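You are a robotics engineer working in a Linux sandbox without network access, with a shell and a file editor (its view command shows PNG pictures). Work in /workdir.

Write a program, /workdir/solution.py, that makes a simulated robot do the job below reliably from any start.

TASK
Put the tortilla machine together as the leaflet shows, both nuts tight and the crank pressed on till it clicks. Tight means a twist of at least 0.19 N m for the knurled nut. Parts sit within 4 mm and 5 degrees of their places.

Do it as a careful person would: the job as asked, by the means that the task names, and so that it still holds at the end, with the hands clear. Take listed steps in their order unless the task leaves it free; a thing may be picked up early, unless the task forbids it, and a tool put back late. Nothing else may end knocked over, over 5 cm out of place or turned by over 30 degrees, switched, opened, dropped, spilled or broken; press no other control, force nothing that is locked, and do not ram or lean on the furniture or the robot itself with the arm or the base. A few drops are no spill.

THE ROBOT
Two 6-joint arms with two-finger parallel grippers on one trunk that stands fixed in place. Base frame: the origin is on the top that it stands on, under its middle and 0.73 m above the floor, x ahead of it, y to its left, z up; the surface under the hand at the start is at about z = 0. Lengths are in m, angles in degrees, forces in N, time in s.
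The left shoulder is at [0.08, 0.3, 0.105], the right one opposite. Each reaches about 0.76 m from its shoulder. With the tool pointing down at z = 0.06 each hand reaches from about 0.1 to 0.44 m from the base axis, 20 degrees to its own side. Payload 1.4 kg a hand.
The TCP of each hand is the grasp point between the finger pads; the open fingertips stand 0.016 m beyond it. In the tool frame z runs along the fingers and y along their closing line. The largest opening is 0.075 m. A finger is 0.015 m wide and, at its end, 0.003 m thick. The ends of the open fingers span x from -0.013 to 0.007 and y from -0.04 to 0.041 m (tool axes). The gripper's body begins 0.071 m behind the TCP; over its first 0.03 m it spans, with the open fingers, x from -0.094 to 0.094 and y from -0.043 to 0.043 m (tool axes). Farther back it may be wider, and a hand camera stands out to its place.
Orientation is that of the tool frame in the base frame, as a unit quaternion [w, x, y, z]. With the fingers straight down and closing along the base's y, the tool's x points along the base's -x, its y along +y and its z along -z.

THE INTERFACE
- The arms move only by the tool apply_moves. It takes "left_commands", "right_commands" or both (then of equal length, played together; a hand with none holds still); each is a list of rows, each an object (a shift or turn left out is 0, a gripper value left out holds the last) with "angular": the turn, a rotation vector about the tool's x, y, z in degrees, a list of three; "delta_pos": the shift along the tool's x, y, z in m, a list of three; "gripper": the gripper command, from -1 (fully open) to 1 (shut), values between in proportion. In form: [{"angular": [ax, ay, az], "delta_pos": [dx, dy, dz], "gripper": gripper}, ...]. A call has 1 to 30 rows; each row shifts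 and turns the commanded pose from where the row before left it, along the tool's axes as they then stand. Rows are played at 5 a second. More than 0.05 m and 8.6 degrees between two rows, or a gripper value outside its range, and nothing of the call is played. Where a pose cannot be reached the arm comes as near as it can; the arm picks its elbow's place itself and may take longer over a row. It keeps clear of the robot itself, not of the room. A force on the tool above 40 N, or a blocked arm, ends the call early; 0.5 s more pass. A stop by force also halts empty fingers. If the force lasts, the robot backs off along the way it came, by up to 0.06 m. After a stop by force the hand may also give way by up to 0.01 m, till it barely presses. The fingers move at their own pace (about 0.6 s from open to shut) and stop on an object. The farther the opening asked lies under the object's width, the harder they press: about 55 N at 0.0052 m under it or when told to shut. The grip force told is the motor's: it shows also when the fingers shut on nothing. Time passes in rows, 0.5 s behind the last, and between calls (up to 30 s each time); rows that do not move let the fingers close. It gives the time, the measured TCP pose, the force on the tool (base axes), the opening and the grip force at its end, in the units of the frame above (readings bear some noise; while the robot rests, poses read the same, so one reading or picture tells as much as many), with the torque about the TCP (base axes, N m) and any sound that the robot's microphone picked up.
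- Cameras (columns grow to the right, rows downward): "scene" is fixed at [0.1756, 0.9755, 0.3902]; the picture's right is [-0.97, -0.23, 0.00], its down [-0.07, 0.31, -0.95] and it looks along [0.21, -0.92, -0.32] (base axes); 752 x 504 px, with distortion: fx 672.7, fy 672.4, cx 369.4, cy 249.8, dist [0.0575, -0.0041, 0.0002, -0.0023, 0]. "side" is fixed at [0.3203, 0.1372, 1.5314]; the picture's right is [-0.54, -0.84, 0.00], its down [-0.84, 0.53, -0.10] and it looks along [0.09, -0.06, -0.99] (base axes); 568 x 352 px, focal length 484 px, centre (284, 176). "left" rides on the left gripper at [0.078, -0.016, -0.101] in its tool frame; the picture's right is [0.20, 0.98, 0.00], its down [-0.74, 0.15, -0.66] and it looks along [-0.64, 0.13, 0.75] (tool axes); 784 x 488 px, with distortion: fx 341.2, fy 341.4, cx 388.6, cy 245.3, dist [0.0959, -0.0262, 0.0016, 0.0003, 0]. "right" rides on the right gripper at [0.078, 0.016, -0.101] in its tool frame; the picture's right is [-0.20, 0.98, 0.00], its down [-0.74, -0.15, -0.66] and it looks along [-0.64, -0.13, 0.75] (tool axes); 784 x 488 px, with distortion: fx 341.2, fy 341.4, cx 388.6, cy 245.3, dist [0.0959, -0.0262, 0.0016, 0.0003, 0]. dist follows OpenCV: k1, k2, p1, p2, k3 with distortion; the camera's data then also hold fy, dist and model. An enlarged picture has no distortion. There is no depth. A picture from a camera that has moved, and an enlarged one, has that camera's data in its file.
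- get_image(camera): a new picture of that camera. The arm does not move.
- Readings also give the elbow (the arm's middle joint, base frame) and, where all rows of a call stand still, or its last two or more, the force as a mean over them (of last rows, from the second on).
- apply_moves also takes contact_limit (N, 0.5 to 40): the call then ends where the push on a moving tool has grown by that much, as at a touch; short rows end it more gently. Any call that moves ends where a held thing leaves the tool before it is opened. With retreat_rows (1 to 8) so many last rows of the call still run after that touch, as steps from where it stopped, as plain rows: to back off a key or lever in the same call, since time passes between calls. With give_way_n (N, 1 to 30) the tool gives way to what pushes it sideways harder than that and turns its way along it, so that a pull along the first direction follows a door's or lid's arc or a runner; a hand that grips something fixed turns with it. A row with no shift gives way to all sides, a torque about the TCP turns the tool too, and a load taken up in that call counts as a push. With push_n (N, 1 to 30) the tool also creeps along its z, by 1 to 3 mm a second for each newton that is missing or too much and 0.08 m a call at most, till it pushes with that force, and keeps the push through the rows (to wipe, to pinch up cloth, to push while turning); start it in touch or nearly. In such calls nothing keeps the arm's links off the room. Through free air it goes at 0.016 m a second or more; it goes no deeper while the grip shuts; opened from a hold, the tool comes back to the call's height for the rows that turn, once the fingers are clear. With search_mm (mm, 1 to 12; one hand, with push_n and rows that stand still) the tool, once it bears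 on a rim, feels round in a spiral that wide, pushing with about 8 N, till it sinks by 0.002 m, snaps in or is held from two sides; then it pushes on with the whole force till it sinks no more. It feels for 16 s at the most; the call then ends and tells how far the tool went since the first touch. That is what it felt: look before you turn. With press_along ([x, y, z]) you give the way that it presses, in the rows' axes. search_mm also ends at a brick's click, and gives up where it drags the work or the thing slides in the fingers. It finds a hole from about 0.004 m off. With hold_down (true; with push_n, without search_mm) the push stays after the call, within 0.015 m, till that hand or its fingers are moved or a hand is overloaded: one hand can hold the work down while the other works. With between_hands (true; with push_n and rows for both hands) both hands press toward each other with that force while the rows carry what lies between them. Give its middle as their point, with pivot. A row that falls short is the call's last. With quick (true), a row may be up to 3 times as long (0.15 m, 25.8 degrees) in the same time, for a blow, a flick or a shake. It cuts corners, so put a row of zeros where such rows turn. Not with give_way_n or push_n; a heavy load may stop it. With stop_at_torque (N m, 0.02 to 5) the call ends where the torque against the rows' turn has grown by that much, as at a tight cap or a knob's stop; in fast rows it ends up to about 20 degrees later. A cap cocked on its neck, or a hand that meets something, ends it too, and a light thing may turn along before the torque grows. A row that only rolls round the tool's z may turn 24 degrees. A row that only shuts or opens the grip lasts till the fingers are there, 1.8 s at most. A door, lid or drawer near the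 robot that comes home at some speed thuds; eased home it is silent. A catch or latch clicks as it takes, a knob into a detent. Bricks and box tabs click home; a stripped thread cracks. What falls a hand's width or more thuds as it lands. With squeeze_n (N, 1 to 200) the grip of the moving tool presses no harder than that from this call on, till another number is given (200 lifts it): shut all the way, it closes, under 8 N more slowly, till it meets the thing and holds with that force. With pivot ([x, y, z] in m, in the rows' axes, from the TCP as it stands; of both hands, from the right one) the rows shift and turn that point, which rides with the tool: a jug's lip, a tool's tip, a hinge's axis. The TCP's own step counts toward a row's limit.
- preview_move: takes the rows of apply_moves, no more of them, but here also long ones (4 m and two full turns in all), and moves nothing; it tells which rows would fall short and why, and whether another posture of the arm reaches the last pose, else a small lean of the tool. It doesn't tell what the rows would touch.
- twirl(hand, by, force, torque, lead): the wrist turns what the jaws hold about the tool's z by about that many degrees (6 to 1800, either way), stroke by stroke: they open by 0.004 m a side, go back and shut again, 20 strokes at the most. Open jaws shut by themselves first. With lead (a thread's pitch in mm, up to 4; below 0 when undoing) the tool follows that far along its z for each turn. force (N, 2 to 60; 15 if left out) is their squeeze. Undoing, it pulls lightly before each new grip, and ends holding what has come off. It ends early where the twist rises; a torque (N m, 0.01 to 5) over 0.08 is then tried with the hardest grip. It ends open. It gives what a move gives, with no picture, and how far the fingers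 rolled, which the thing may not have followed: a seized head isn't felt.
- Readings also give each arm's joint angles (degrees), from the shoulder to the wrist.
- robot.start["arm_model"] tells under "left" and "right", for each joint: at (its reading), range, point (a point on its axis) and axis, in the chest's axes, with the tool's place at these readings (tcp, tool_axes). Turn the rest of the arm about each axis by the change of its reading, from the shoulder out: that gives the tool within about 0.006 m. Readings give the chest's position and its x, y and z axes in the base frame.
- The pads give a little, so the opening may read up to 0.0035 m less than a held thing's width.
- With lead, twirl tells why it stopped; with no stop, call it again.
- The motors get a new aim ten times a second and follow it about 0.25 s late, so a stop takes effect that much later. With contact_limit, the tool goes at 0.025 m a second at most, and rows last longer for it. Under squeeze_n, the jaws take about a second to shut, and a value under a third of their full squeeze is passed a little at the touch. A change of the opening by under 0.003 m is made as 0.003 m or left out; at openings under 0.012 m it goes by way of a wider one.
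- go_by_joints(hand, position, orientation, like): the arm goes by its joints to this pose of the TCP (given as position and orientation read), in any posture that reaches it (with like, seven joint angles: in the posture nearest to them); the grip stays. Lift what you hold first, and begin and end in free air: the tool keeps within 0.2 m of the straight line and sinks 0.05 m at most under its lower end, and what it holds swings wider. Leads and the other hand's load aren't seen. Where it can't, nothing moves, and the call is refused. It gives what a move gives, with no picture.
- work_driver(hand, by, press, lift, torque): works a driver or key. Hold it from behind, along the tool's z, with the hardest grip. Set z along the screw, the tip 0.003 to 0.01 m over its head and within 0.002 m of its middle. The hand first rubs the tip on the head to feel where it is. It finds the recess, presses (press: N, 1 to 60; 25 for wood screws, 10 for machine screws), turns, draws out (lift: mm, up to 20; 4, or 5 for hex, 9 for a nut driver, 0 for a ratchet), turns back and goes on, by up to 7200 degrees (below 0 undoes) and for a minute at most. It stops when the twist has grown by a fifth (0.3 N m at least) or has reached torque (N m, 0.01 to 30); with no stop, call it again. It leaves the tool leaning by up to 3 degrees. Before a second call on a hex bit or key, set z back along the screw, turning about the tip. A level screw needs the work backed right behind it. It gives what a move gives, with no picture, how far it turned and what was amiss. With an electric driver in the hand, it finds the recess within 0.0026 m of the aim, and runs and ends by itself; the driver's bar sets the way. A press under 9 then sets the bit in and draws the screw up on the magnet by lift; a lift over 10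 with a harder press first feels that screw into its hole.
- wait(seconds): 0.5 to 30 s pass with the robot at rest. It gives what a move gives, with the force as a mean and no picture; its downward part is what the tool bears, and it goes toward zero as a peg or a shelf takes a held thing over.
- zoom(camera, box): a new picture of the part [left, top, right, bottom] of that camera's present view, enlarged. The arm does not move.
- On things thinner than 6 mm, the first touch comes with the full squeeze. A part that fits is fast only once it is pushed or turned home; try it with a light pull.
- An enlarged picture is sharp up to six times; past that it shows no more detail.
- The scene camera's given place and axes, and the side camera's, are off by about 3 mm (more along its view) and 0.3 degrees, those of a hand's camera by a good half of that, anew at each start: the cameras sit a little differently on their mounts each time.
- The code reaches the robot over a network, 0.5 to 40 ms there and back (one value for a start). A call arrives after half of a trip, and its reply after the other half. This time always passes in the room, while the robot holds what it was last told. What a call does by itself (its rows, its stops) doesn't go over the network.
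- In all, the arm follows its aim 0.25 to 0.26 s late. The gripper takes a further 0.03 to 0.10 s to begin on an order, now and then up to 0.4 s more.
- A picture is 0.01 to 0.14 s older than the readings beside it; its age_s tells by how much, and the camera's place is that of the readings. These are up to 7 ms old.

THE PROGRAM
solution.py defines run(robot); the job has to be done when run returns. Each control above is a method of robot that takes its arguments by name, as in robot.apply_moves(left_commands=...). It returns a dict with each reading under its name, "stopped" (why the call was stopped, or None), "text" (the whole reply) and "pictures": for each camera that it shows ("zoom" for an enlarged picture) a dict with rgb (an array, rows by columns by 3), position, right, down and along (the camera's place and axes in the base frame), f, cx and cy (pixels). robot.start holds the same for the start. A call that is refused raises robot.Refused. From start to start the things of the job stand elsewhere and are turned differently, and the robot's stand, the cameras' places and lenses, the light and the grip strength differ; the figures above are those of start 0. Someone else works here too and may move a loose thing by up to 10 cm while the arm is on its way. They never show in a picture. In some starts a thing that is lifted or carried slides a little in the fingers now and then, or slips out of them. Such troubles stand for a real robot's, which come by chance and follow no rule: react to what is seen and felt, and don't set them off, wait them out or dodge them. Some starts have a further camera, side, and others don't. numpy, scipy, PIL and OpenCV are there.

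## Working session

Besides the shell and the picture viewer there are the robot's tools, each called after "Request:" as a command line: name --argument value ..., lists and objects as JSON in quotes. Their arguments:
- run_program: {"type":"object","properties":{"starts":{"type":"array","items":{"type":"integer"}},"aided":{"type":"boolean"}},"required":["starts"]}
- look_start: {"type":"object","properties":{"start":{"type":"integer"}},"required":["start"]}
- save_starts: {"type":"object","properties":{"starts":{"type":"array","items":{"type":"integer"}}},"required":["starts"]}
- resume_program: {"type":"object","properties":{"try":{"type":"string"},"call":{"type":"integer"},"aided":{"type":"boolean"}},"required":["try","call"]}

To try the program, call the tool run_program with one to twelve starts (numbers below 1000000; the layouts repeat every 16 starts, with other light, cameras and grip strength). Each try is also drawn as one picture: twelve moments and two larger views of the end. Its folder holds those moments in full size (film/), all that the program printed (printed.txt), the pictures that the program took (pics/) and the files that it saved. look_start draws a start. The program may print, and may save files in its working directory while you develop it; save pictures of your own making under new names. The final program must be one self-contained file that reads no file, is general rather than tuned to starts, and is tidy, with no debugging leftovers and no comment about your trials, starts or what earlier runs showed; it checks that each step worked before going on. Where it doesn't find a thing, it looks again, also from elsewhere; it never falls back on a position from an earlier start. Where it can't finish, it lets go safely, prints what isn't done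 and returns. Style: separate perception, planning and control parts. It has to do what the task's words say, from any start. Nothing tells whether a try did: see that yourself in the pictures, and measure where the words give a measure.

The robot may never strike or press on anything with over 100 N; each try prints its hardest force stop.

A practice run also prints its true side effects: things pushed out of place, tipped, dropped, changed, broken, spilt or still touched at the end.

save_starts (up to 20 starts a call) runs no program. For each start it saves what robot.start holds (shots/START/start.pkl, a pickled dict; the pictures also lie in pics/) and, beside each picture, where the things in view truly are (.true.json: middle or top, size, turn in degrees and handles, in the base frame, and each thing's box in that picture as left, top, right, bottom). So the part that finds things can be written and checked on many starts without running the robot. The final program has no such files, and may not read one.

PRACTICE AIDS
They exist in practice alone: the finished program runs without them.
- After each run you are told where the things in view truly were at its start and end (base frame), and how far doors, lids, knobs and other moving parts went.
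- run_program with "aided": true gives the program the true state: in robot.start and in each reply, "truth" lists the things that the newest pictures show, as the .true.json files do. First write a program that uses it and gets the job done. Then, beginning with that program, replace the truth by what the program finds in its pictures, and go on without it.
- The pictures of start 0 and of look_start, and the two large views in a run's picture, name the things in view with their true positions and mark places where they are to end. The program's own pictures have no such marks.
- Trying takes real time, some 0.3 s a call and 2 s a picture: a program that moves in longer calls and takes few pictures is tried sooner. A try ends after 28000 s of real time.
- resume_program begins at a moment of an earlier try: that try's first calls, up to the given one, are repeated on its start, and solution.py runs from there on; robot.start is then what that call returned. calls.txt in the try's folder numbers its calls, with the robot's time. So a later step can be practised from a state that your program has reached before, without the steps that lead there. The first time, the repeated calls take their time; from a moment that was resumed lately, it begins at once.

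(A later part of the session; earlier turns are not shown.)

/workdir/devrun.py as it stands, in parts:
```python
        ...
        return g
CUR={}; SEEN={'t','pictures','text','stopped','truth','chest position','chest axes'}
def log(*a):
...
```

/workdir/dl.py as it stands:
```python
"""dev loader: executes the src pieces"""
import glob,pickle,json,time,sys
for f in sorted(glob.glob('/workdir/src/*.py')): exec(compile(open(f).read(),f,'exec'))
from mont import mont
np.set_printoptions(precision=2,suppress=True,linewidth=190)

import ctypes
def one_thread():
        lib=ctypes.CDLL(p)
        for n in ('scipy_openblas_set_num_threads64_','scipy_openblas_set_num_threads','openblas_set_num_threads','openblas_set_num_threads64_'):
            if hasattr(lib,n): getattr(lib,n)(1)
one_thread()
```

```bash
cd /workdir && ls runs/019_start8 && cut -c1-230 runs/019_start8/log.txt | grep -v stroke | head -170
```

```text
calls.txt
film
film.png
log.txt
moves.pkl
ov
pics
printed.txt
solution.py
st
[4 11s] KEY taken 
[6 13s] KEY taken 
[8 15s] KEY taken 
[10 17s] KEY taken 
[12 19s] KEY taken 
[14 21s] KEY taken 
[16 24s] KEY taken 
[18 26s] KEY taken 
[20 29s] KEY taken 
[22 31s] KEY taken 
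[24 33s] KEY taken 
[26 35s] KEY taken 
[28 37s] KEY taken 
[30 40s] KEY taken 
[32 42s] KEY taken 
[34 44s] KEY taken 
[34 44s] survey 119s frame [1 2 0] 0; whit [-1  2  2] 1; blue [-2  2  2] 0; bar [ 1  3 -1] 1; bar [ 1  2 -1] 2; guard [-2  3 -6] 0; hopper [ 2  0 -1] 0; lid [ 0  2 -1] 2; slide [1 0 0] 0; nut [ 0  2 -1] 0; nut [0 2 0] 0; crank [ 0
[34 44s] == checkpoint survey
[36 80s] KEY taken 
[36 80s]  look l white roller merit 0.84  moved (0.1 0.1 -0.3|0.1 0.0 0.1) at (49.5 327.9 36.4|0.4 -0.0 0.6) s(0.3 0.1 0.2|0.1 0.3 0.1) frame 0.64
[38 82s] KEY taken 
[38 82s]  look l white roller merit 0.78  moved (-0.0 -0.1 -0.0|0.0 -0.1 0.0) at (49.4 327.8 36.3|0.5 -0.1 0.6) s(0.3 0.1 0.2|0.1 0.3 0.1) frame -0.00
[38 82s] approach white roller left c0.2 rel0.0 w46.0 (-0.8 7.8 4.0|117.4 115.2 2.0)
[41 87s]  fingers l 0.0 -> 45.5 F 52.0
[43 89s] KEY taken 
[43 89s]  look l white roller merit 0.73  moved (1.0 -1.5 -2.2|-0.2 -0.2 0.3) at (43.9 324.7 53.2|-0.1 2.1 0.9) s(1.0 1.0 0.3|0.3 0.9 0.4) frame -0.00
[45 95s] KEY taken 
[45 95s]  look l white roller merit 0.71  moved (1.4 0.3 -3.9|-0.1 -0.2 -0.3) at (22.2 4.4 130.6|1.9 -0.4 -1.0) s(0.3 0.3 0.4|0.2 0.8 0.2) frame 0.74
[48 98s] KEY taken 
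[48 98s]  look l white roller merit 0.67  moved (0.0 -0.1 0.1|-0.1 -0.1 -0.2) at (23.5 -0.4 110.8|-0.0 -0.1 -0.4) s(0.2 0.3 0.3|0.2 0.7 0.2) frame 0.72
[55 105s]  lower 31.0->-1.0: -0.1 [-0.  0. -1.]
[57 106s] KEY taken 
[57 106s]  look l white roller merit 0.69  moved (-0.1 0.8 1.2|0.1 0.3 -0.1) at (23.7 1.1 81.0|0.1 0.3 -0.0) s(0.2 0.3 0.3|0.3 0.7 0.2) frame 0.71
[58 107s]  fingers l 50.0 -> 50.6 F 0.2
[60 109s] KEY taken 
[60 109s]  look l white roller merit 0.89  moved (0.4 0.1 0.1|0.1 -0.1 0.0) at (24.0 1.1 81.1|0.2 0.2 -0.0) s(0.2 0.3 0.4|0.3 1.5 0.2) frame 0.71
[60 109s] == checkpoint white roller done
[62 116s] KEY taken 
[62 116s]  look l blue roller merit 0.88  moved (-2.8 3.7 -0.7|0.1 -0.1 -0.3) at (-32.2 329.9 35.9|0.3 -0.2 0.4) s(1.0 1.0 0.6|0.3 1.0 0.3) frame 0.42
[64 118s] KEY taken 
[64 118s]  look l blue roller merit 0.85  moved (-1.0 -0.1 -4.1|-0.2 -0.0 0.1) at (-33.2 329.8 31.9|0.1 -0.2 0.6) s(1.0 1.0 0.6|0.3 0.9 0.3) frame -0.09
[66 120s] KEY taken 
[66 120s]  look l blue roller merit 0.84  moved (0.3 -0.4 0.0|-0.1 -0.6 -0.0) at (-32.9 329.4 31.9|-0.0 -0.8 0.5) s(0.9 0.9 0.5|0.2 0.7 0.3) frame 0.51
[68 122s] KEY taken 
[68 122s]  look l blue roller merit 0.84  moved (1.9 -0.8 0.3|0.1 0.3 -0.2) at (-31.0 328.6 32.2|0.0 -0.6 0.3) s(0.8 0.8 0.5|0.2 0.6 0.2) frame -0.00
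[68 122s] approach blue roller left c5.5 rel6.0 w46.0 (-5.6 7.0 7.7|106.7 106.7 34.7)
[72 128s]  fingers l 0.0 -> 45.1 F 52.7
[74 130s] KEY taken 
[74 130s]  look l blue roller merit 0.84  moved (2.4 0.5 1.2|0.1 -1.0 0.2) at (-42.5 324.8 47.1|-0.8 2.0 0.4) s(1.2 1.2 0.7|0.3 1.0 0.4) frame -0.00
[77 138s] KEY taken 
[77 138s]  look l blue roller merit 0.79  moved (0.2 1.5 -3.1|0.4 0.0 -0.3) at (-23.9 3.3 132.9|1.8 0.4 -0.2) s(0.3 0.3 0.3|0.2 0.9 0.2) frame 0.66
[81 144s] KEY taken 
[81 144s]  look l blue roller merit 0.79  moved (-0.0 -1.1 -0.3|-0.1 0.1 -0.2) at (-23.0 -0.2 110.2|0.1 0.1 -0.6) s(0.3 0.2 0.2|0.2 0.9 0.2) frame 0.61
[87 150s]  lower 31.0->5.0: 8.2 [ 0. -4. -1.]
[88 152s]  wiggle True
[89 153s]  lower 6.2->5.0: 5.3 [-0.  0. -2.]
[91 154s] KEY taken 
[91 154s]  look l blue roller merit 0.80  moved (0.7 0.0 -0.4|-0.2 0.1 -0.1) at (-22.9 0.6 84.7|-0.2 0.3 -0.1) s(0.2 0.2 0.3|0.3 0.9 0.2) frame 0.72
[92 156s]  fingers l 50.0 -> 50.3 F 1.2
[94 157s] KEY taken 
[94 157s]  look l blue roller merit 0.86  moved (-0.4 0.3 2.0|0.1 0.0 0.1) at (-23.3 0.8 80.7|-0.1 0.3 0.0) s(0.3 0.3 0.3|0.3 1.7 0.3) frame 0.69
[94 157s] == checkpoint blue roller done
[96 163s] KEY taken 
[96 163s]  look l bearing bar merit 0.86  moved (-8.7 0.4 -0.8|0.4 0.7 0.4) at (107.1 155.3 7.5|-1.3 0.4 0.4) s(0.8 0.4 0.5|0.9 0.4 0.4) frame 0.48
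[98 164s] KEY taken 
[98 164s]  look l bearing bar merit 0.83  moved (0.7 0.2 -0.4|0.6 -0.3 0.4) at (107.7 155.6 7.1|-0.7 0.0 0.7) s(0.6 0.3 0.4|0.7 0.3 0.3) frame 0.42
[100 166s] KEY taken 
[100 166s]  look l bearing bar merit 0.84  moved (0.1 0.2 -0.1|0.4 -0.1 0.1) at (107.8 155.7 7.0|-0.3 -0.1 0.9) s(0.4 0.3 0.3|0.6 0.2 0.2) frame 0.53
[100 166s] approach bearing bar left c1.5 rel0.0 w18.0 (-5.5 0.0 28.3|0.0 150.0 0.0)
[104 173s]  fingers l 0.0 -> 17.2 F 51.3
[106 175s] KEY taken 
[106 175s]  look l bearing bar merit 0.82  moved (0.4 0.3 0.8|-0.2 -0.6 -0.2) at (106.3 157.1 33.4|-0.5 -0.1 0.8) s(0.5 0.4 0.3|0.8 0.4 0.4) frame 0.52
[108 180s] KEY taken 
[108 180s]  look l bearing bar merit 0.74  moved (1.5 2.3 -1.3|0.5 0.0 -0.1) at (-1.3 -67.7 118.8|0.6 0.3 -0.4) s(0.4 0.3 0.2|0.6 0.3 0.3) frame 0.72
[111 184s] KEY taken 
[111 184s]  look l bearing bar merit 0.79  moved (-0.8 -1.3 -0.2|-0.1 0.0 -0.1) at (-1.6 -69.5 107.2|0.1 -0.0 -0.4) s(0.3 0.2 0.2|0.6 0.3 0.3) frame 0.72
[114 188s] KEY taken 
[114 188s]  look l bearing bar merit 0.79  moved (0.6 0.2 -0.2|0.1 -0.1 0.1) at (-0.3 -68.1 108.0|-0.0 -0.2 0.2) s(0.3 0.2 0.2|0.5 0.3 0.3) frame 0.72
[119 193s]  lower 22.5->-1.0: 2.5 [ 1. -2.  1.]
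[120 196s]  wiggle True
[121 196s]  lower 0.5->-1.0: 0.5 [-1.  2. -1.]
[123 197s] KEY taken 
[123 197s]  look l bearing bar merit 0.79  moved (-0.1 0.1 0.0|-0.0 0.0 -0.1) at (0.3 -67.1 86.6|-0.3 0.0 -0.1) s(0.3 0.2 0.2|0.5 0.3 0.3) frame 0.71
[124 199s]  fingers l 22.0 -> 22.2 F 0.1
[126 200s] KEY taken 
[126 200s]  look l bearing bar merit 0.80  moved (-0.5 0.4 -0.6|0.9 -0.3 0.1) at (-0.2 -66.8 86.1|0.6 -0.3 -0.0) s(0.5 0.3 0.3|1.0 0.4 0.4) frame 0.71
[126 200s] == checkpoint bearing bar done
[128 205s] KEY taken 
[128 205s]  look l bearing bar merit 0.89  moved (-7.5 -0.5 -1.6|0.6 -0.1 0.1) at (106.6 207.1 6.0|-0.7 -0.4 0.9) s(0.7 0.5 0.6|0.8 0.5 0.4) frame -0.00
[130 207s] KEY taken 
[130 207s]  look l bearing bar merit 0.86  moved (0.7 0.6 0.7|0.5 0.1 0.1) at (107.3 207.7 6.7|-0.2 -0.3 1.0) s(0.6 0.4 0.4|0.7 0.3 0.3) frame 0.68
[132 209s] KEY taken 
[132 209s]  look l bearing bar merit 0.83  moved (0.2 0.5 0.5|0.6 -0.1 0.1) at (107.5 208.2 7.1|0.4 -0.4 1.1) s(0.5 0.4 0.3|0.6 0.3 0.3) frame 0.63
[132 209s] approach bearing bar left c1.2 rel1.5 w18.0 (-4.4 0.0 29.2|0.0 160.0 0.0)
[136 216s]  fingers l 0.0 -> 17.2 F 52.2
[138 217s] KEY taken 
[138 217s]  look l bearing bar merit 0.81  moved (0.1 0.3 0.3|0.6 0.0 -0.3) at (106.9 209.4 32.1|1.0 -0.1 0.8) s(1.2 1.1 0.5|0.8 0.4 0.5) frame -0.00
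[140 221s] KEY taken 
[140 221s]  look l bearing bar merit 0.82  moved (-0.1 0.1 -0.3|-0.4 0.2 -0.3) at (-2.0 67.5 120.2|0.1 -0.4 -0.7) s(0.4 0.3 0.3|0.7 0.4 0.3) frame -0.29
[142 222s] KEY taken 
[142 222s]  look l bearing bar merit 0.79  moved (-1.2 -0.2 0.7|-0.0 -0.1 -0.3) at (-1.7 67.7 108.5|-0.1 -0.1 -0.4) s(0.4 0.3 0.3|0.6 0.4 0.3) frame 0.65
[145 227s] KEY taken 
[145 227s]  look l bearing bar merit 0.82  moved (0.6 -0.3 -0.4|-0.4 -0.2 0.2) at (-0.1 67.7 107.9|-0.6 -0.4 0.0) s(0.3 0.2 0.3|0.5 0.4 0.3) frame 0.59
[150 232s]  lower 22.5->0.5: 0.8 [ 1. -2.  1.]
[152 233s] KEY taken 
[152 233s]  look l bearing bar merit 0.81  moved (-0.5 -0.5 0.2|-0.0 0.1 -0.1) at (0.4 68.7 86.8|-0.1 -0.1 0.1) s(0.3 0.2 0.3|0.5 0.3 0.3) frame 0.68
[153 234s]  fingers l 22.0 -> 22.2 F 0.0
[155 236s] KEY taken 
[155 236s]  look l bearing bar merit 0.86  moved (-1.6 -0.1 3.0|0.9 -0.1 -0.4) at (-1.1 68.7 88.3|0.8 -0.2 -0.3) s(0.5 0.3 0.4|1.0 0.4 0.4) frame 0.63
[155 236s] == checkpoint bearing bar done
[157 242s] KEY taken 
[157 242s]  look l nut merit 0.90  moved (-0.0 0.1 -0.1|0.1 0.2 0.0) at (-43.7 166.1 7.7|0.5 0.1 -0.2) s(0.3 0.3 0.3|0.5 0.6 3.0) frame -0.07
[159 244s] KEY taken 
[159 244s]  look l nut merit 0.88  moved (-0.0 0.2 -0.1|0.5 0.4 0.1) at (-43.7 166.3 7.6|1.0 0.5 -0.1) s(0.3 0.3 0.3|0.5 0.5 2.7) frame -0.08
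[159 244s] approach nut left c1.1 rel0.0 w24.8 (-0.4 1.7 20.6|128.9 -104.4 22.7)
[163 251s]  fingers l 0.0 -> 23.4 F 52.0
[165 252s] KEY taken 
[165 252s]  look l nut merit 0.88  moved (-1.3 0.4 0.4|0.6 -0.2 -0.4) at (-46.6 166.6 34.4|2.0 0.4 -0.5) s(0.5 0.4 0.7|1.0 1.0 1.2) frame 0.54
[169 267s] KEY taken 
[169 267s]  look l nut merit 0.81  moved (0.9 1.0 -3.4|0.4 -0.4 0.1) at (-1.3 -67.6 132.1|0.8 -0.3 90.1) s(0.3 0.3 0.5|0.9 0.9 1.2) frame -0.34
[173 272s] KEY taken 
[173 272s]  look l nut merit 0.81  moved (-0.1 0.6 -0.4|0.2 -0.3 -0.2) at (0.0 -69.5 125.8|0.7 0.1 89.9) s(0.3 0.3 0.5|0.8 0.8 1.2) frame -0.37
[175 274s]  lower 7.0->-1.0: 3.2 [ 1. -3.  2.]
[177 280s]  wiggle True
[178 281s]  lower 1.2->-1.0: -0.6 [-0.  1. -1.]
[180 282s] KEY taken 
[180 282s]  look l nut merit 0.90  moved (-2.0 3.5 -3.0|11.2 4.3 -0.1) at (-4.2 -69.6 115.6|5.8 11.7 89.2) s(0.5 0.6 0.9|2.3 1.6 2.2) frame -0.40
[184 288s] KEY taken 
[184 288s]  look l nut merit 0.91  moved (0.1 -0.0 0.6|0.2 -0.2 -0.2) at (-0.7 -68.3 128.6|0.6 0.2 89.9) s(0.4 0.5 0.6|2.0 1.5 2.1) frame 0.41
[186 290s] KEY taken 
[186 290s]  look l nut merit 0.92  moved (0.4 -0.7 0.5|-0.1 0.0 0.0) at (0.4 -68.2 126.4|-0.0 0.1 90.1) s(0.4 0.5 0.6|1.8 1.4 2.1) frame 0.53
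[188 293s]  lower 7.0->-1.0: 2.0 [ 1. -2.  2.]
[189 296s]  wiggle True
[190 296s]  lower 0.0->-1.0: -0.9 [ 0.  2. -2.]
[192 297s] KEY taken 
[192 297s]  look l nut merit 0.92  moved (-0.3 0.6 0.3|0.0 0.1 -0.1) at (-1.3 -68.8 118.2|0.5 0.2 89.8) s(0.4 0.5 0.5|1.7 1.4 2.0) frame 0.45
[193 298s]  fingers l 28.8 -> 28.3 F 0.1
[195 300s] KEY taken 
[195 300s]  look l nut merit 0.92  moved (0.3 -0.9 0.1|-0.1 0.5 0.0) at (-0.4 -68.5 118.3|0.0 0.6 89.8) s(0.5 0.4 0.8|1.6 1.6 2.4) frame 0.51
[200 318s] KEY taken 
[200 318s]  look r nut merit 0.88  moved (0.4 -0.1 0.9|-0.7 -0.5 0.2) at (-0.3 -68.1 119.2|-0.1 -0.4 90.0) s(0.3 0.3 0.3|1.1 1.1 2.3) frame -0.21
[208 341s] KEY taken 
[208 341s]  look r nut merit 0.82  moved (0.0 -0.0 0.3|0.1 0.0 0.1) at (-0.3 -68.0 118.1|-0.1 -0.3 90.1) s(0.3 0.2 0.3|0.9 0.8 2.2) frame 0.52
[215 363s] KEY taken 
[215 363s]  look r nut merit 0.87  moved (-0.0 -0.0 0.1|0.1 0.0 0.1) at (-0.3 -68.1 116.9|-0.1 -0.2 90.2) s(0.3 0.2 0.3|0.7 0.7 2.1) frame 0.51
[222 385s] KEY taken 
[222 385s]  look r nut merit 0.87  moved (0.0 -0.0 0.3|0.1 -0.0 0.1) at (-0.2 -68.0 115.9|0.0 -0.1 90.3) s(0.3 0.2 0.3|0.7 0.6 2.0) frame 0.49
[229 406s] KEY taken 
[229 406s]  look r nut merit 0.89  moved (0.1 -0.0 -0.1|-0.0 -0.1 0.1) at (-0.2 -68.0 114.5|0.1 -0.2 90.4) s(0.3 0.2 0.3|0.6 0.6 2.0) frame 0.46
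[240 432s]  fingers r 28.8 -> 28.3 F 0.1
[241 433s] == checkpoint nut done
[244 440s] KEY taken 
[244 440s]  look l nut merit 0.85  moved (-0.4 -0.3 -0.1|0.0 0.0 0.0) at (12.1 166.7 7.4|0.4 -0.6 6.1) s(0.3 0.2 0.3|0.5 0.4 2.3) frame 0.76
[246 442s] KEY taken 
[246 442s]  look l nut merit 0.86  moved (0.1 -0.0 -0.1|-0.0 -0.0 0.1) at (12.1 166.7 7.2|0.4 -0.7 6.2) s(0.3 0.2 0.3|0.4 0.4 2.2) frame 0.77
[246 442s] approach nut left c0.7 rel0.0 w24.8 (-0.1 -0.1 20.7|77.6 -152.3 6.8)
[249 447s]  fingers l 0.0 -> 23.1 F 51.6
[251 449s] KEY taken 
[251 449s]  look l nut merit 0.85  moved (1.0 0.2 -0.4|-0.3 -0.4 -0.0) at (10.3 166.6 33.8|0.2 -0.5 6.2) s(0.5 0.4 0.7|1.0 1.0 1.2) frame 0.82
[253 452s] KEY taken 
[253 452s]  look l nut merit 0.79  moved (0.7 0.5 -0.1|0.1 -0.0 -0.2) at (-0.4 68.0 136.2|0.5 0.5 29.5) s(0.4 0.4 0.6|0.9 0.9 1.2) frame -0.39
[257 457s] KEY taken 
[257 457s]  look l nut merit 0.78  moved (-0.3 0.0 -0.0|0.0 0.1 -0.1) at (-0.6 69.3 125.2|0.4 -0.1 29.9) s(0.3 0.4 0.5|0.8 0.8 1.2) frame 0.42
[259 459s]  lower 7.0->-1.0: -0.6 [ 2. -0.  1.]
[261 460s] KEY taken 
[261 460s]  look l nut merit 0.86  moved (-1.0 -0.1 -0.2|0.0 -0.1 -0.2) at (-0.0 68.2 118.5|0.1 -0.1 30.3) s(0.3 0.3 0.5|0.8 0.8 1.2) frame -0.39
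[262 461s]  fingers l 28.8 -> 28.3 F 0.0
[264 463s] KEY taken 
[264 463s]  look l nut merit 0.79  moved (0.2 -0.0 -0.3|0.5 0.0 0.0) at (0.2 68.3 118.2|0.6 0.1 30.3) s(0.4 0.4 0.8|1.2 1.3 1.9) frame -0.40
[266 466s] KEY taken 
```

View /workdir/runs/019_start8/film.png

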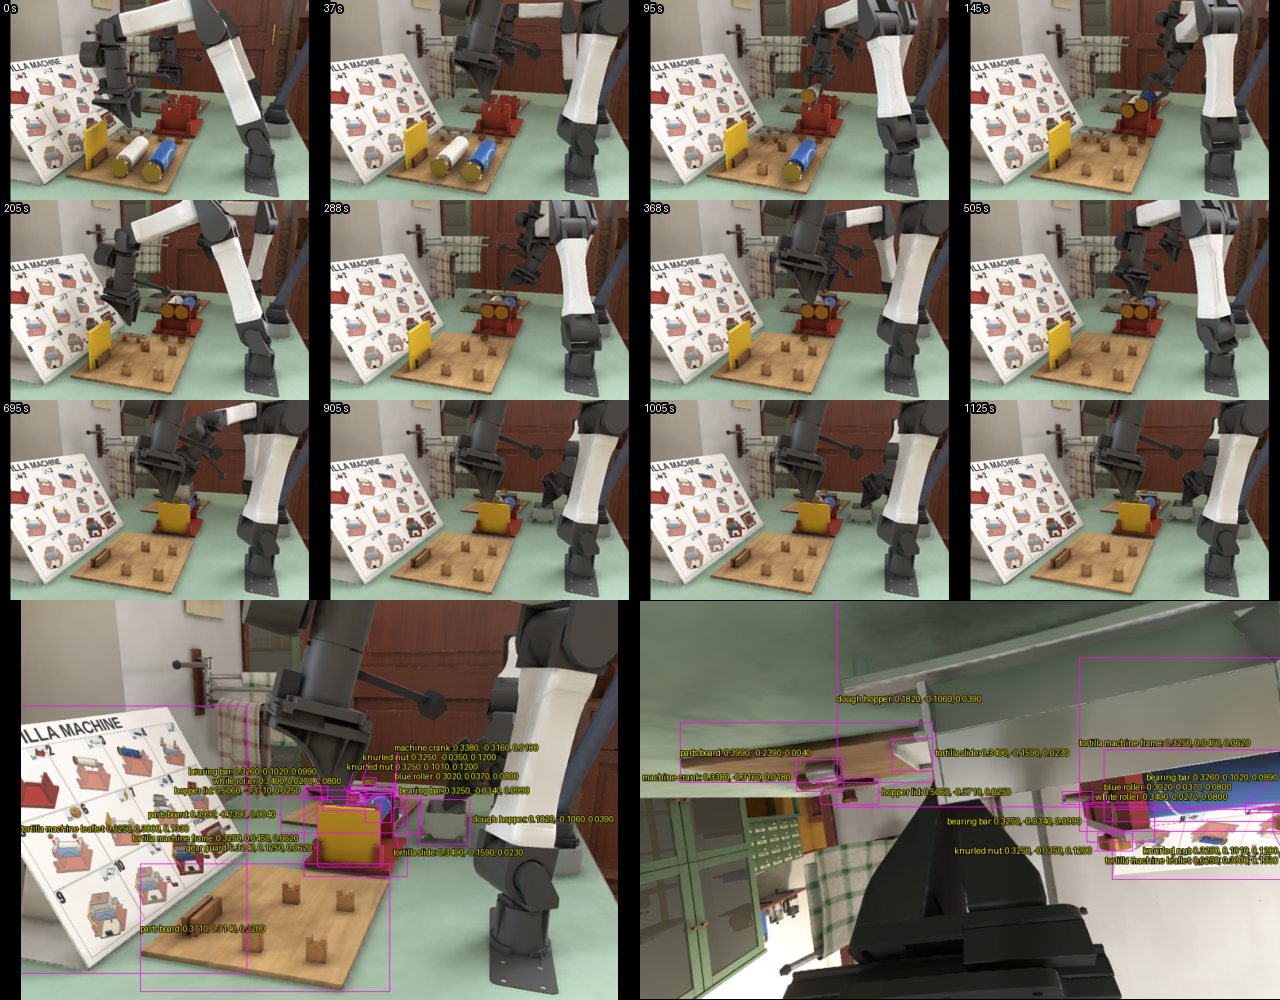

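```bash
cd /workdir && sed -i "s/SEEN={'t',/SEEN={'taken','t',/" devrun.py && grep -v "KEY taken" runs/019_start8/log.txt | cut -c1-200 | awk -F'[][ ]' '$2>=198 && $2<=245' | cut -c1-170; echo ......; grep -v "KEY taken" runs/019_start8/log.txt | grep -v stroke| cut -c1-200 | awk -F'[][ ]' '$2>=295 && $2<=440'
```

```text
[200 318s]  look r nut merit 0.88  moved (0.4 -0.1 0.9|-0.7 -0.5 0.2) at (-0.3 -68.1 119.2|-0.1 -0.4 90.0) s(0.3 0.3 0.3|1.1 1.1 2.3) frame -0.21
[202 324s]  stroke 16 [-1.0, -0.4, 0.0] [0.12, 0.06, 0.05] 23.9 lag (2.7 1.0 -2.9|-0.3 1.2 0.3)
[203 327s]  stroke 12 [-1.6, -1.1, -1.0] [0.0, -0.01, -0.01] 31.9 lag (1.8 0.2 0.0|0.2 0.2 0.2)
[204 331s]  stroke 16 [-1.5, -1.9, -0.1] [0.24, 0.04, 0.0] 22.2 lag (4.2 0.6 -2.3|-0.3 1.3 -0.0)
[205 334s]  stroke 12 [1.0, 1.5, 0.1] [-0.05, 0.01, -0.01] 32.2 lag (1.0 -0.1 -0.5|0.2 -0.2 0.1)
[206 338s]  stroke 16 [-4.0, -7.4, 0.2] [0.37, 0.01, 0.11] 23.9 lag (4.0 0.7 -2.7|-0.4 0.7 -0.2)
[207 341s]  stroke 12 [1.1, 0.9, 0.8] [0.0, -0.01, -0.05] 31.9 lag (0.7 -0.6 -0.2|-0.1 -0.2 -0.1)
[208 341s]  look r nut merit 0.82  moved (0.0 -0.0 0.3|0.1 0.0 0.1) at (-0.3 -68.0 118.1|-0.1 -0.3 90.1) s(0.3 0.2 0.3|0.9 0.8 2.2) frame 0.52
[209 345s]  stroke 16 [-2.6, -3.2, 0.4] [0.24, -0.1, 0.04] 22.4 lag (4.2 0.7 -0.6|-0.0 0.6 0.2)
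[210 348s]  stroke 12 [-1.9, -1.1, -0.7] [-0.01, -0.01, -0.01] 32.2 lag (0.4 0.6 0.3|-0.0 0.2 0.2)
[211 352s]  stroke 16 [-3.9, -6.1, 0.9] [0.16, -0.01, 0.07] 23.9 lag (3.1 0.8 -2.0|-0.4 0.3 -0.2)
[212 356s]  stroke 12 [-1.8, -0.9, -0.9] [-0.01, 0.01, 0.0] 31.9 lag (0.9 1.1 0.1|0.1 -0.0 -0.2)
[213 360s]  stroke 16 [0.3, -2.1, 0.2] [0.05, 0.21, 0.02] 22.4 lag (2.8 1.0 -2.0|-0.5 0.4 0.0)
[214 363s]  stroke 12 [-1.3, -0.3, -1.3] [-0.02, 0.03, -0.01] 32.2 lag (-0.7 0.1 0.1|-0.1 0.1 0.1)
[215 363s]  look r nut merit 0.87  moved (-0.0 -0.0 0.1|0.1 0.0 0.1) at (-0.3 -68.1 116.9|-0.1 -0.2 90.2) s(0.3 0.2 0.3|0.7 0.7 2.1) frame 0.51
[216 368s]  stroke 16 [-0.1, -1.6, 0.3] [0.13, 0.1, 0.04] 23.8 lag (2.9 0.6 -1.5|-0.4 0.4 -0.1)
[217 370s]  stroke 12 [-1.8, -0.7, -1.5] [-0.03, -0.03, -0.01] 31.9 lag (0.7 1.1 -0.6|-0.0 -0.1 0.1)
[218 374s]  stroke 16 [-1.3, -2.8, -0.7] [0.2, -0.09, 0.02] 22.4 lag (2.5 0.7 -3.2|-0.4 0.3 0.1)
[219 378s]  stroke 12 [-1.8, -0.5, -0.5] [-0.04, -0.03, -0.02] 32.2 lag (-0.5 0.5 0.8|-0.0 0.2 0.0)
[220 382s]  stroke 16 [1.7, 0.2, 1.2] [0.25, -0.05, 0.0] 23.8 lag (1.8 1.1 -1.3|-0.3 0.1 -0.0)
[221 385s]  stroke 12 [4.1, 3.8, 2.5] [-0.12, 0.01, -0.03] 31.9 lag (-0.0 -1.0 -0.5|0.2 -0.2 0.0)
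[222 385s]  look r nut merit 0.87  moved (0.0 -0.0 0.3|0.1 -0.0 0.1) at (-0.2 -68.0 115.9|0.0 -0.1 90.3) s(0.3 0.2 0.3|0.7 0.6 2.0) frame 0.49
[223 389s]  stroke 16 [-1.0, -2.6, -0.8] [0.15, 0.15, 0.02] 22.4 lag (3.1 0.8 -1.2|-0.2 0.3 -0.3)
[224 392s]  stroke 12 [3.3, 3.1, 1.3] [-0.12, -0.02, -0.06] 32.4 lag (-0.6 0.0 -0.1|-0.1 -0.1 -0.2)
[225 396s]  stroke 16 [-1.6, -0.8, 0.6] [-0.01, 0.08, 0.0] 23.9 lag (1.9 0.6 -2.0|-0.5 0.2 -0.2)
[226 399s]  stroke 12 [0.4, 1.2, 0.7] [-0.02, 0.01, -0.08] 31.9 lag (0.9 0.6 0.2|-0.3 0.2 -0.2)
[227 403s]  stroke 16 [0.5, 0.4, 0.0] [-0.14, 0.24, 0.03] 22.4 lag (2.0 0.9 -1.7|-0.5 0.2 -0.2)
[228 406s]  stroke 12 [-1.9, -0.9, -1.4] [-0.03, -0.04, -0.04] 32.2 lag (-0.2 0.1 -0.3|-0.2 0.1 0.2)
[229 406s]  look r nut merit 0.89  moved (0.1 -0.0 -0.1|-0.0 -0.1 0.1) at (-0.2 -68.0 114.5|0.1 -0.2 90.4) s(0.3 0.2 0.3|0.6 0.6 2.0) frame 0.46
[230 410s]  stroke 16 [-1.9, -2.3, 0.0] [0.08, -0.03, 0.02] 23.8 lag (1.6 0.6 -2.2|-0.4 0.3 -0.2)
[231 413s]  stroke 12 [-2.0, -0.9, -1.1] [-0.03, -0.04, -0.02] 31.9 lag (-0.1 0.5 0.3|0.1 -0.0 0.1)
[232 416s]  stroke 9 [1.3, 0.2, 0.7] [0.0, -0.02, 0.01] 22.4 lag (-2.1 1.2 -0.9|-0.1 -0.2 -0.3)
[233 418s]  stroke 8 [1.7, 1.2, 2.3] [-0.06, 0.16, 0.08] 22.4 lag (-1.0 2.0 -1.6|-0.2 -0.3 -0.6)
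[234 420s]  stroke 8 [-1.5, -2.8, 0.1] [0.17, -0.03, 0.1] 22.4 lag (0.6 2.1 -2.1|-0.5 0.1 -0.9)
[235 422s]  stroke 7 [-4.2, -8.0, 0.2] [0.33, -0.43, 0.35] 22.5 lag (1.8 1.0 -1.7|-0.6 -0.2 -2.2)
[236 425s]  stroke 12 [-2.1, -0.1, -0.7] [-0.05, -0.02, 0.0] 31.5 lag (-0.0 0.5 -0.0|0.2 0.1 0.1)
[237 427s]  stroke 9 [1.3, 0.4, 2.1] [0.03, -0.13, 0.27] 22.4 lag (-4.3 0.5 -0.6|-0.3 -0.4 -2.3)
[238 429s]  stroke 8 [1.0, -0.4, 0.1] [-0.15, 0.07, 0.55] 22.4 lag (-3.5 1.9 -1.0|-0.8 -0.9 -3.8)
[240 432s]  fingers r 28.8 -> 28.3 F 0.1
[241 433s] == checkpoint nut done
[244 440s]  look l nut merit 0.85  moved (-0.4 -0.3 -0.1|0.0 0.0 0.0) at (12.1 166.7 7.4|0.4 -0.6 6.1) s(0.3 0.2 0.3|0.5 0.4 2.3) frame 0.76
......
[298 563s]  look l nut merit 0.86  moved (-0.0 0.0 -0.0|-0.0 0.0 0.1) at (0.1 68.3 113.4|0.7 0.0 30.7) s(0.3 0.2 0.3|0.6 0.6 1.6) frame 0.68
[306 580s]  fingers l 28.8 -> 29.3 F 0.0
[307 582s] == checkpoint nut done
[309 588s]  look l gear guard merit 0.87  moved (-0.3 4.1 0.1|0.0 -0.1 -0.6) at (128.1 356.1 5.3|0.3 0.1 91.1) s(0.7 0.8 0.3|0.2 0.1 0.3) frame -0.00
[311 591s]  look l gear guard merit 0.80  moved (0.3 -0.6 0.1|-0.0 0.1 0.1) at (128.6 356.4 5.4|0.2 0.1 91.2) s(0.6 0.7 0.3|0.1 0.1 0.3) frame -0.00
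[313 593s]  look l gear guard merit 0.85  moved (0.1 -0.0 0.2|0.1 -0.0 0.2) at (128.7 356.5 5.6|0.3 0.2 91.3) s(0.5 0.7 0.3|0.1 0.1 0.2) frame -0.00
[313 593s] approach gear guard left c7.0 rel1.5 w12.0 (-39.4 -4.0 104.8|0.0 170.0 0.0)
[317 599s]  fingers l 0.0 -> 11.6 F 51.8
[319 601s]  look l gear guard merit 0.65  moved (0.9 -0.1 -0.5|-0.4 -0.4 -0.3) at (126.7 356.3 31.7|-0.3 -1.7 90.9) s(1.2 1.2 0.9|0.3 0.4 0.4) frame -0.00
[321 607s]  look l gear guard merit 0.87  moved (0.3 -0.2 -0.0|0.2 -0.0 -0.1) at (-2.9 93.0 64.1|0.2 -0.0 -0.5) s(0.5 0.3 0.8|0.2 0.4 0.3) frame 0.71
[325 612s]  look l gear guard merit 0.85  moved (-0.7 -0.4 0.6|-0.1 -0.1 -0.2) at (-1.9 95.2 54.1|0.0 -0.1 -0.2) s(0.5 0.3 0.8|0.2 0.3 0.2) frame 0.71
[328 616s]  look l gear guard merit 0.84  moved (0.0 0.0 0.0|-0.0 -0.0 -0.0) at (-0.3 95.4 53.2|-0.1 -0.1 -0.0) s(0.5 0.3 0.8|0.2 0.3 0.2) frame 0.68
[337 625s]  lower 41.5->0.5: 1.7 [ 1. -0. -0.]
[339 626s]  look l gear guard merit 0.78  moved (-0.3 0.0 0.2|-0.1 0.1 -0.2) at (-0.7 95.1 13.8|-0.1 0.0 -0.2) s(0.8 0.3 0.8|0.2 0.5 0.2) frame 0.69
[340 627s]  fingers l 16.0 -> 15.6 F 0.2
[342 629s]  look l gear guard merit 0.84  moved (-0.3 -0.9 0.8|-1.8 0.1 0.1) at (-1.0 94.3 13.1|-1.9 0.1 -0.1) s(1.0 0.4 0.8|0.4 0.4 0.4) frame 0.64
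[342 629s] == checkpoint gear guard done
[345 636s]  look r hopper merit 0.79  moved (0.1 0.0 0.2|0.0 -0.0 -0.0) at (150.6 -210.6 7.5|0.2 0.1 175.0) s(0.2 0.1 0.2|0.1 0.1 0.1) frame -0.00
[347 638s]  look r hopper merit 0.78  moved (-1.2 1.7 -0.2|0.2 -0.2 -0.4) at (151.6 -212.4 7.3|0.5 0.4 174.6) s(0.6 0.6 0.5|0.3 0.4 0.3) frame -0.00
[347 638s] approach hopper right c2.1 rel0.0 w3.0 (5.7 49.5 47.7|169.1 0.0 -61.6)
[350 643s]  fingers r 0.0 -> 2.6 F 51.7
[352 645s]  look r hopper merit 0.78  moved (0.2 -0.6 -1.5|-0.0 0.8 -0.4) at (142.1 -214.3 22.1|2.8 1.8 174.0) s(1.3 1.2 0.8|0.3 0.4 0.4) frame -0.00
[354 649s]  look r hopper merit 0.81  moved (-2.2 1.7 -3.4|0.8 0.5 -0.8) at (1.0 -3.3 127.1|-1.1 2.0 179.8) s(0.6 0.3 0.5|0.2 0.4 0.3) frame -0.00
[358 654s]  look r hopper merit 0.80  moved (-0.5 0.0 -0.4|0.1 -0.0 -0.7) at (0.7 0.9 115.9|-0.2 0.2 179.3) s(0.5 0.3 0.4|0.2 0.4 0.3) frame -0.00
[361 658s]  look r hopper merit 0.80  moved (0.1 -0.3 -0.1|0.0 -0.0 -0.4) at (0.1 -0.2 116.2|-0.1 0.2 179.6) s(0.5 0.3 0.4|0.2 0.4 0.3) frame -0.00
[363 661s]  lower 11.5->-1.0: 7.6 [0. 1. 2.]
[366 670s]  wiggle False
[368 670s]  look r hopper merit 0.82  moved (0.3 -0.2 0.3|-0.1 -0.0 -0.2) at (0.1 0.9 113.2|-0.4 -0.7 179.7) s(0.5 0.2 0.4|0.2 0.3 0.3) frame -0.00
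[371 674s]  look r hopper merit 0.81  moved (-0.4 0.2 -0.2|0.1 -0.1 -0.2) at (0.8 -0.4 115.6|0.3 0.1 179.8) s(0.4 0.2 0.4|0.2 0.3 0.2) frame -0.00
[373 676s]  lower 11.5->-1.0: 8.1 [2. 2. 1.]
[376 684s]  wiggle False
[378 685s]  look r hopper merit 0.82  moved (0.6 -0.6 0.1|-0.1 -0.0 -0.1) at (0.6 1.0 113.0|-0.4 -1.0 179.9) s(0.5 0.2 0.4|0.2 0.3 0.3) frame -0.00
[382 690s]  look r hopper merit 0.81  moved (-0.9 0.9 0.1|0.1 -0.1 -0.2) at (1.2 -0.7 116.9|-0.4 0.2 179.9) s(0.5 0.2 0.4|0.2 0.3 0.2) frame -0.00
[383 692s]  lower 11.5->-1.0: 10.7 [ 1. -0. -0.]
[384 695s]  wiggle True
[385 696s]  lower 8.7->-1.0: 7.8 [0. 1. 0.]
[388 705s]  wiggle False
[390 706s]  look r hopper merit 0.83  moved (0.7 -0.5 -0.0|-0.1 0.0 0.1) at (0.6 1.7 112.9|-0.2 -1.0 179.9) s(0.5 0.2 0.4|0.2 0.3 0.2) frame -0.00
[391 707s] PRINT hopper: the hopper does not go in
[392 708s]  fingers r 0.0 -> 2.6 F 51.8
[394 713s]  look r hopper merit 0.79  moved (0.4 0.3 -0.3|-0.0 -0.3 -0.2) at (-143.0 -129.0 12.2|0.5 0.9 -178.3) s(1.3 0.8 0.9|0.4 0.4 0.3) frame -0.20
[398 718s]  look r hopper merit 0.78  moved (-0.2 0.0 -1.8|0.7 -0.0 -0.2) at (-142.9 -131.7 14.6|-0.5 0.5 179.6) s(0.6 0.6 0.6|0.2 0.4 0.3) frame -0.16
[401 722s]  look r hopper merit 0.78  moved (-0.3 -1.2 0.5|0.0 -0.2 -0.3) at (-143.2 -131.5 16.6|-0.1 -0.1 179.6) s(0.6 0.6 0.6|0.2 0.4 0.3) frame -0.16
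[403 725s]  look r hopper merit 0.79  moved (0.0 -0.1 0.2|0.0 -0.0 -0.1) at (-144.4 -132.9 15.6|-0.1 -0.1 179.8) s(0.7 0.6 0.6|0.2 0.4 0.3) frame -0.18
[407 729s]  lower 16.0->-1.0: 4.2 [-2.  0.  6.]
[410 738s]  wiggle False
[412 739s]  look r hopper merit 0.80  moved (0.4 0.1 -0.1|0.1 -0.4 -0.3) at (-141.7 -129.0 4.5|-0.9 -1.5 179.3) s(1.0 0.8 0.8|0.3 0.4 0.3) frame -0.16
[415 742s]  look r hopper merit 0.80  moved (-0.4 -1.2 0.2|-0.2 -0.4 -0.3) at (-143.2 -131.6 15.6|0.4 -0.5 179.5) s(1.1 0.8 0.8|0.3 0.4 0.3) frame -0.15
[417 745s]  look r hopper merit 0.80  moved (-0.2 -0.1 0.3|-0.0 -0.1 -0.2) at (-143.5 -133.3 15.0|-0.1 -0.1 179.5) s(1.1 0.7 0.8|0.3 0.4 0.3) frame -0.16
[421 749s]  lower 16.0->-1.0: 4.7 [-1. -0.  7.]
[424 757s]  wiggle False
[426 758s]  look r hopper merit 0.82  moved (0.1 -0.8 0.3|-0.1 -0.7 -0.3) at (-141.1 -127.6 5.3|-0.3 -2.2 179.4) s(1.4 0.9 0.9|0.4 0.4 0.3) frame -0.13
[429 762s]  look r hopper merit 0.79  moved (-0.3 -0.2 0.2|0.0 -0.3 -0.4) at (-143.4 -132.4 15.6|-0.2 -0.1 179.5) s(1.4 0.9 0.9|0.4 0.4 0.3) frame -0.14
[433 766s]  lower 16.0->-1.0: 5.1 [-2. -0.  8.]
[436 775s]  wiggle False
[438 776s]  look r hopper merit 0.78  moved (0.4 -0.4 0.3|0.0 -0.6 -0.2) at (-140.8 -128.6 6.0|-1.3 -1.8 179.4) s(1.6 1.0 1.0|0.4 0.4 0.3) frame -0.12
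[439 778s] PRINT hopper: the free spot does not go in
[440 778s]  fingers r 0.0 -> 2.6 F 52.5
```

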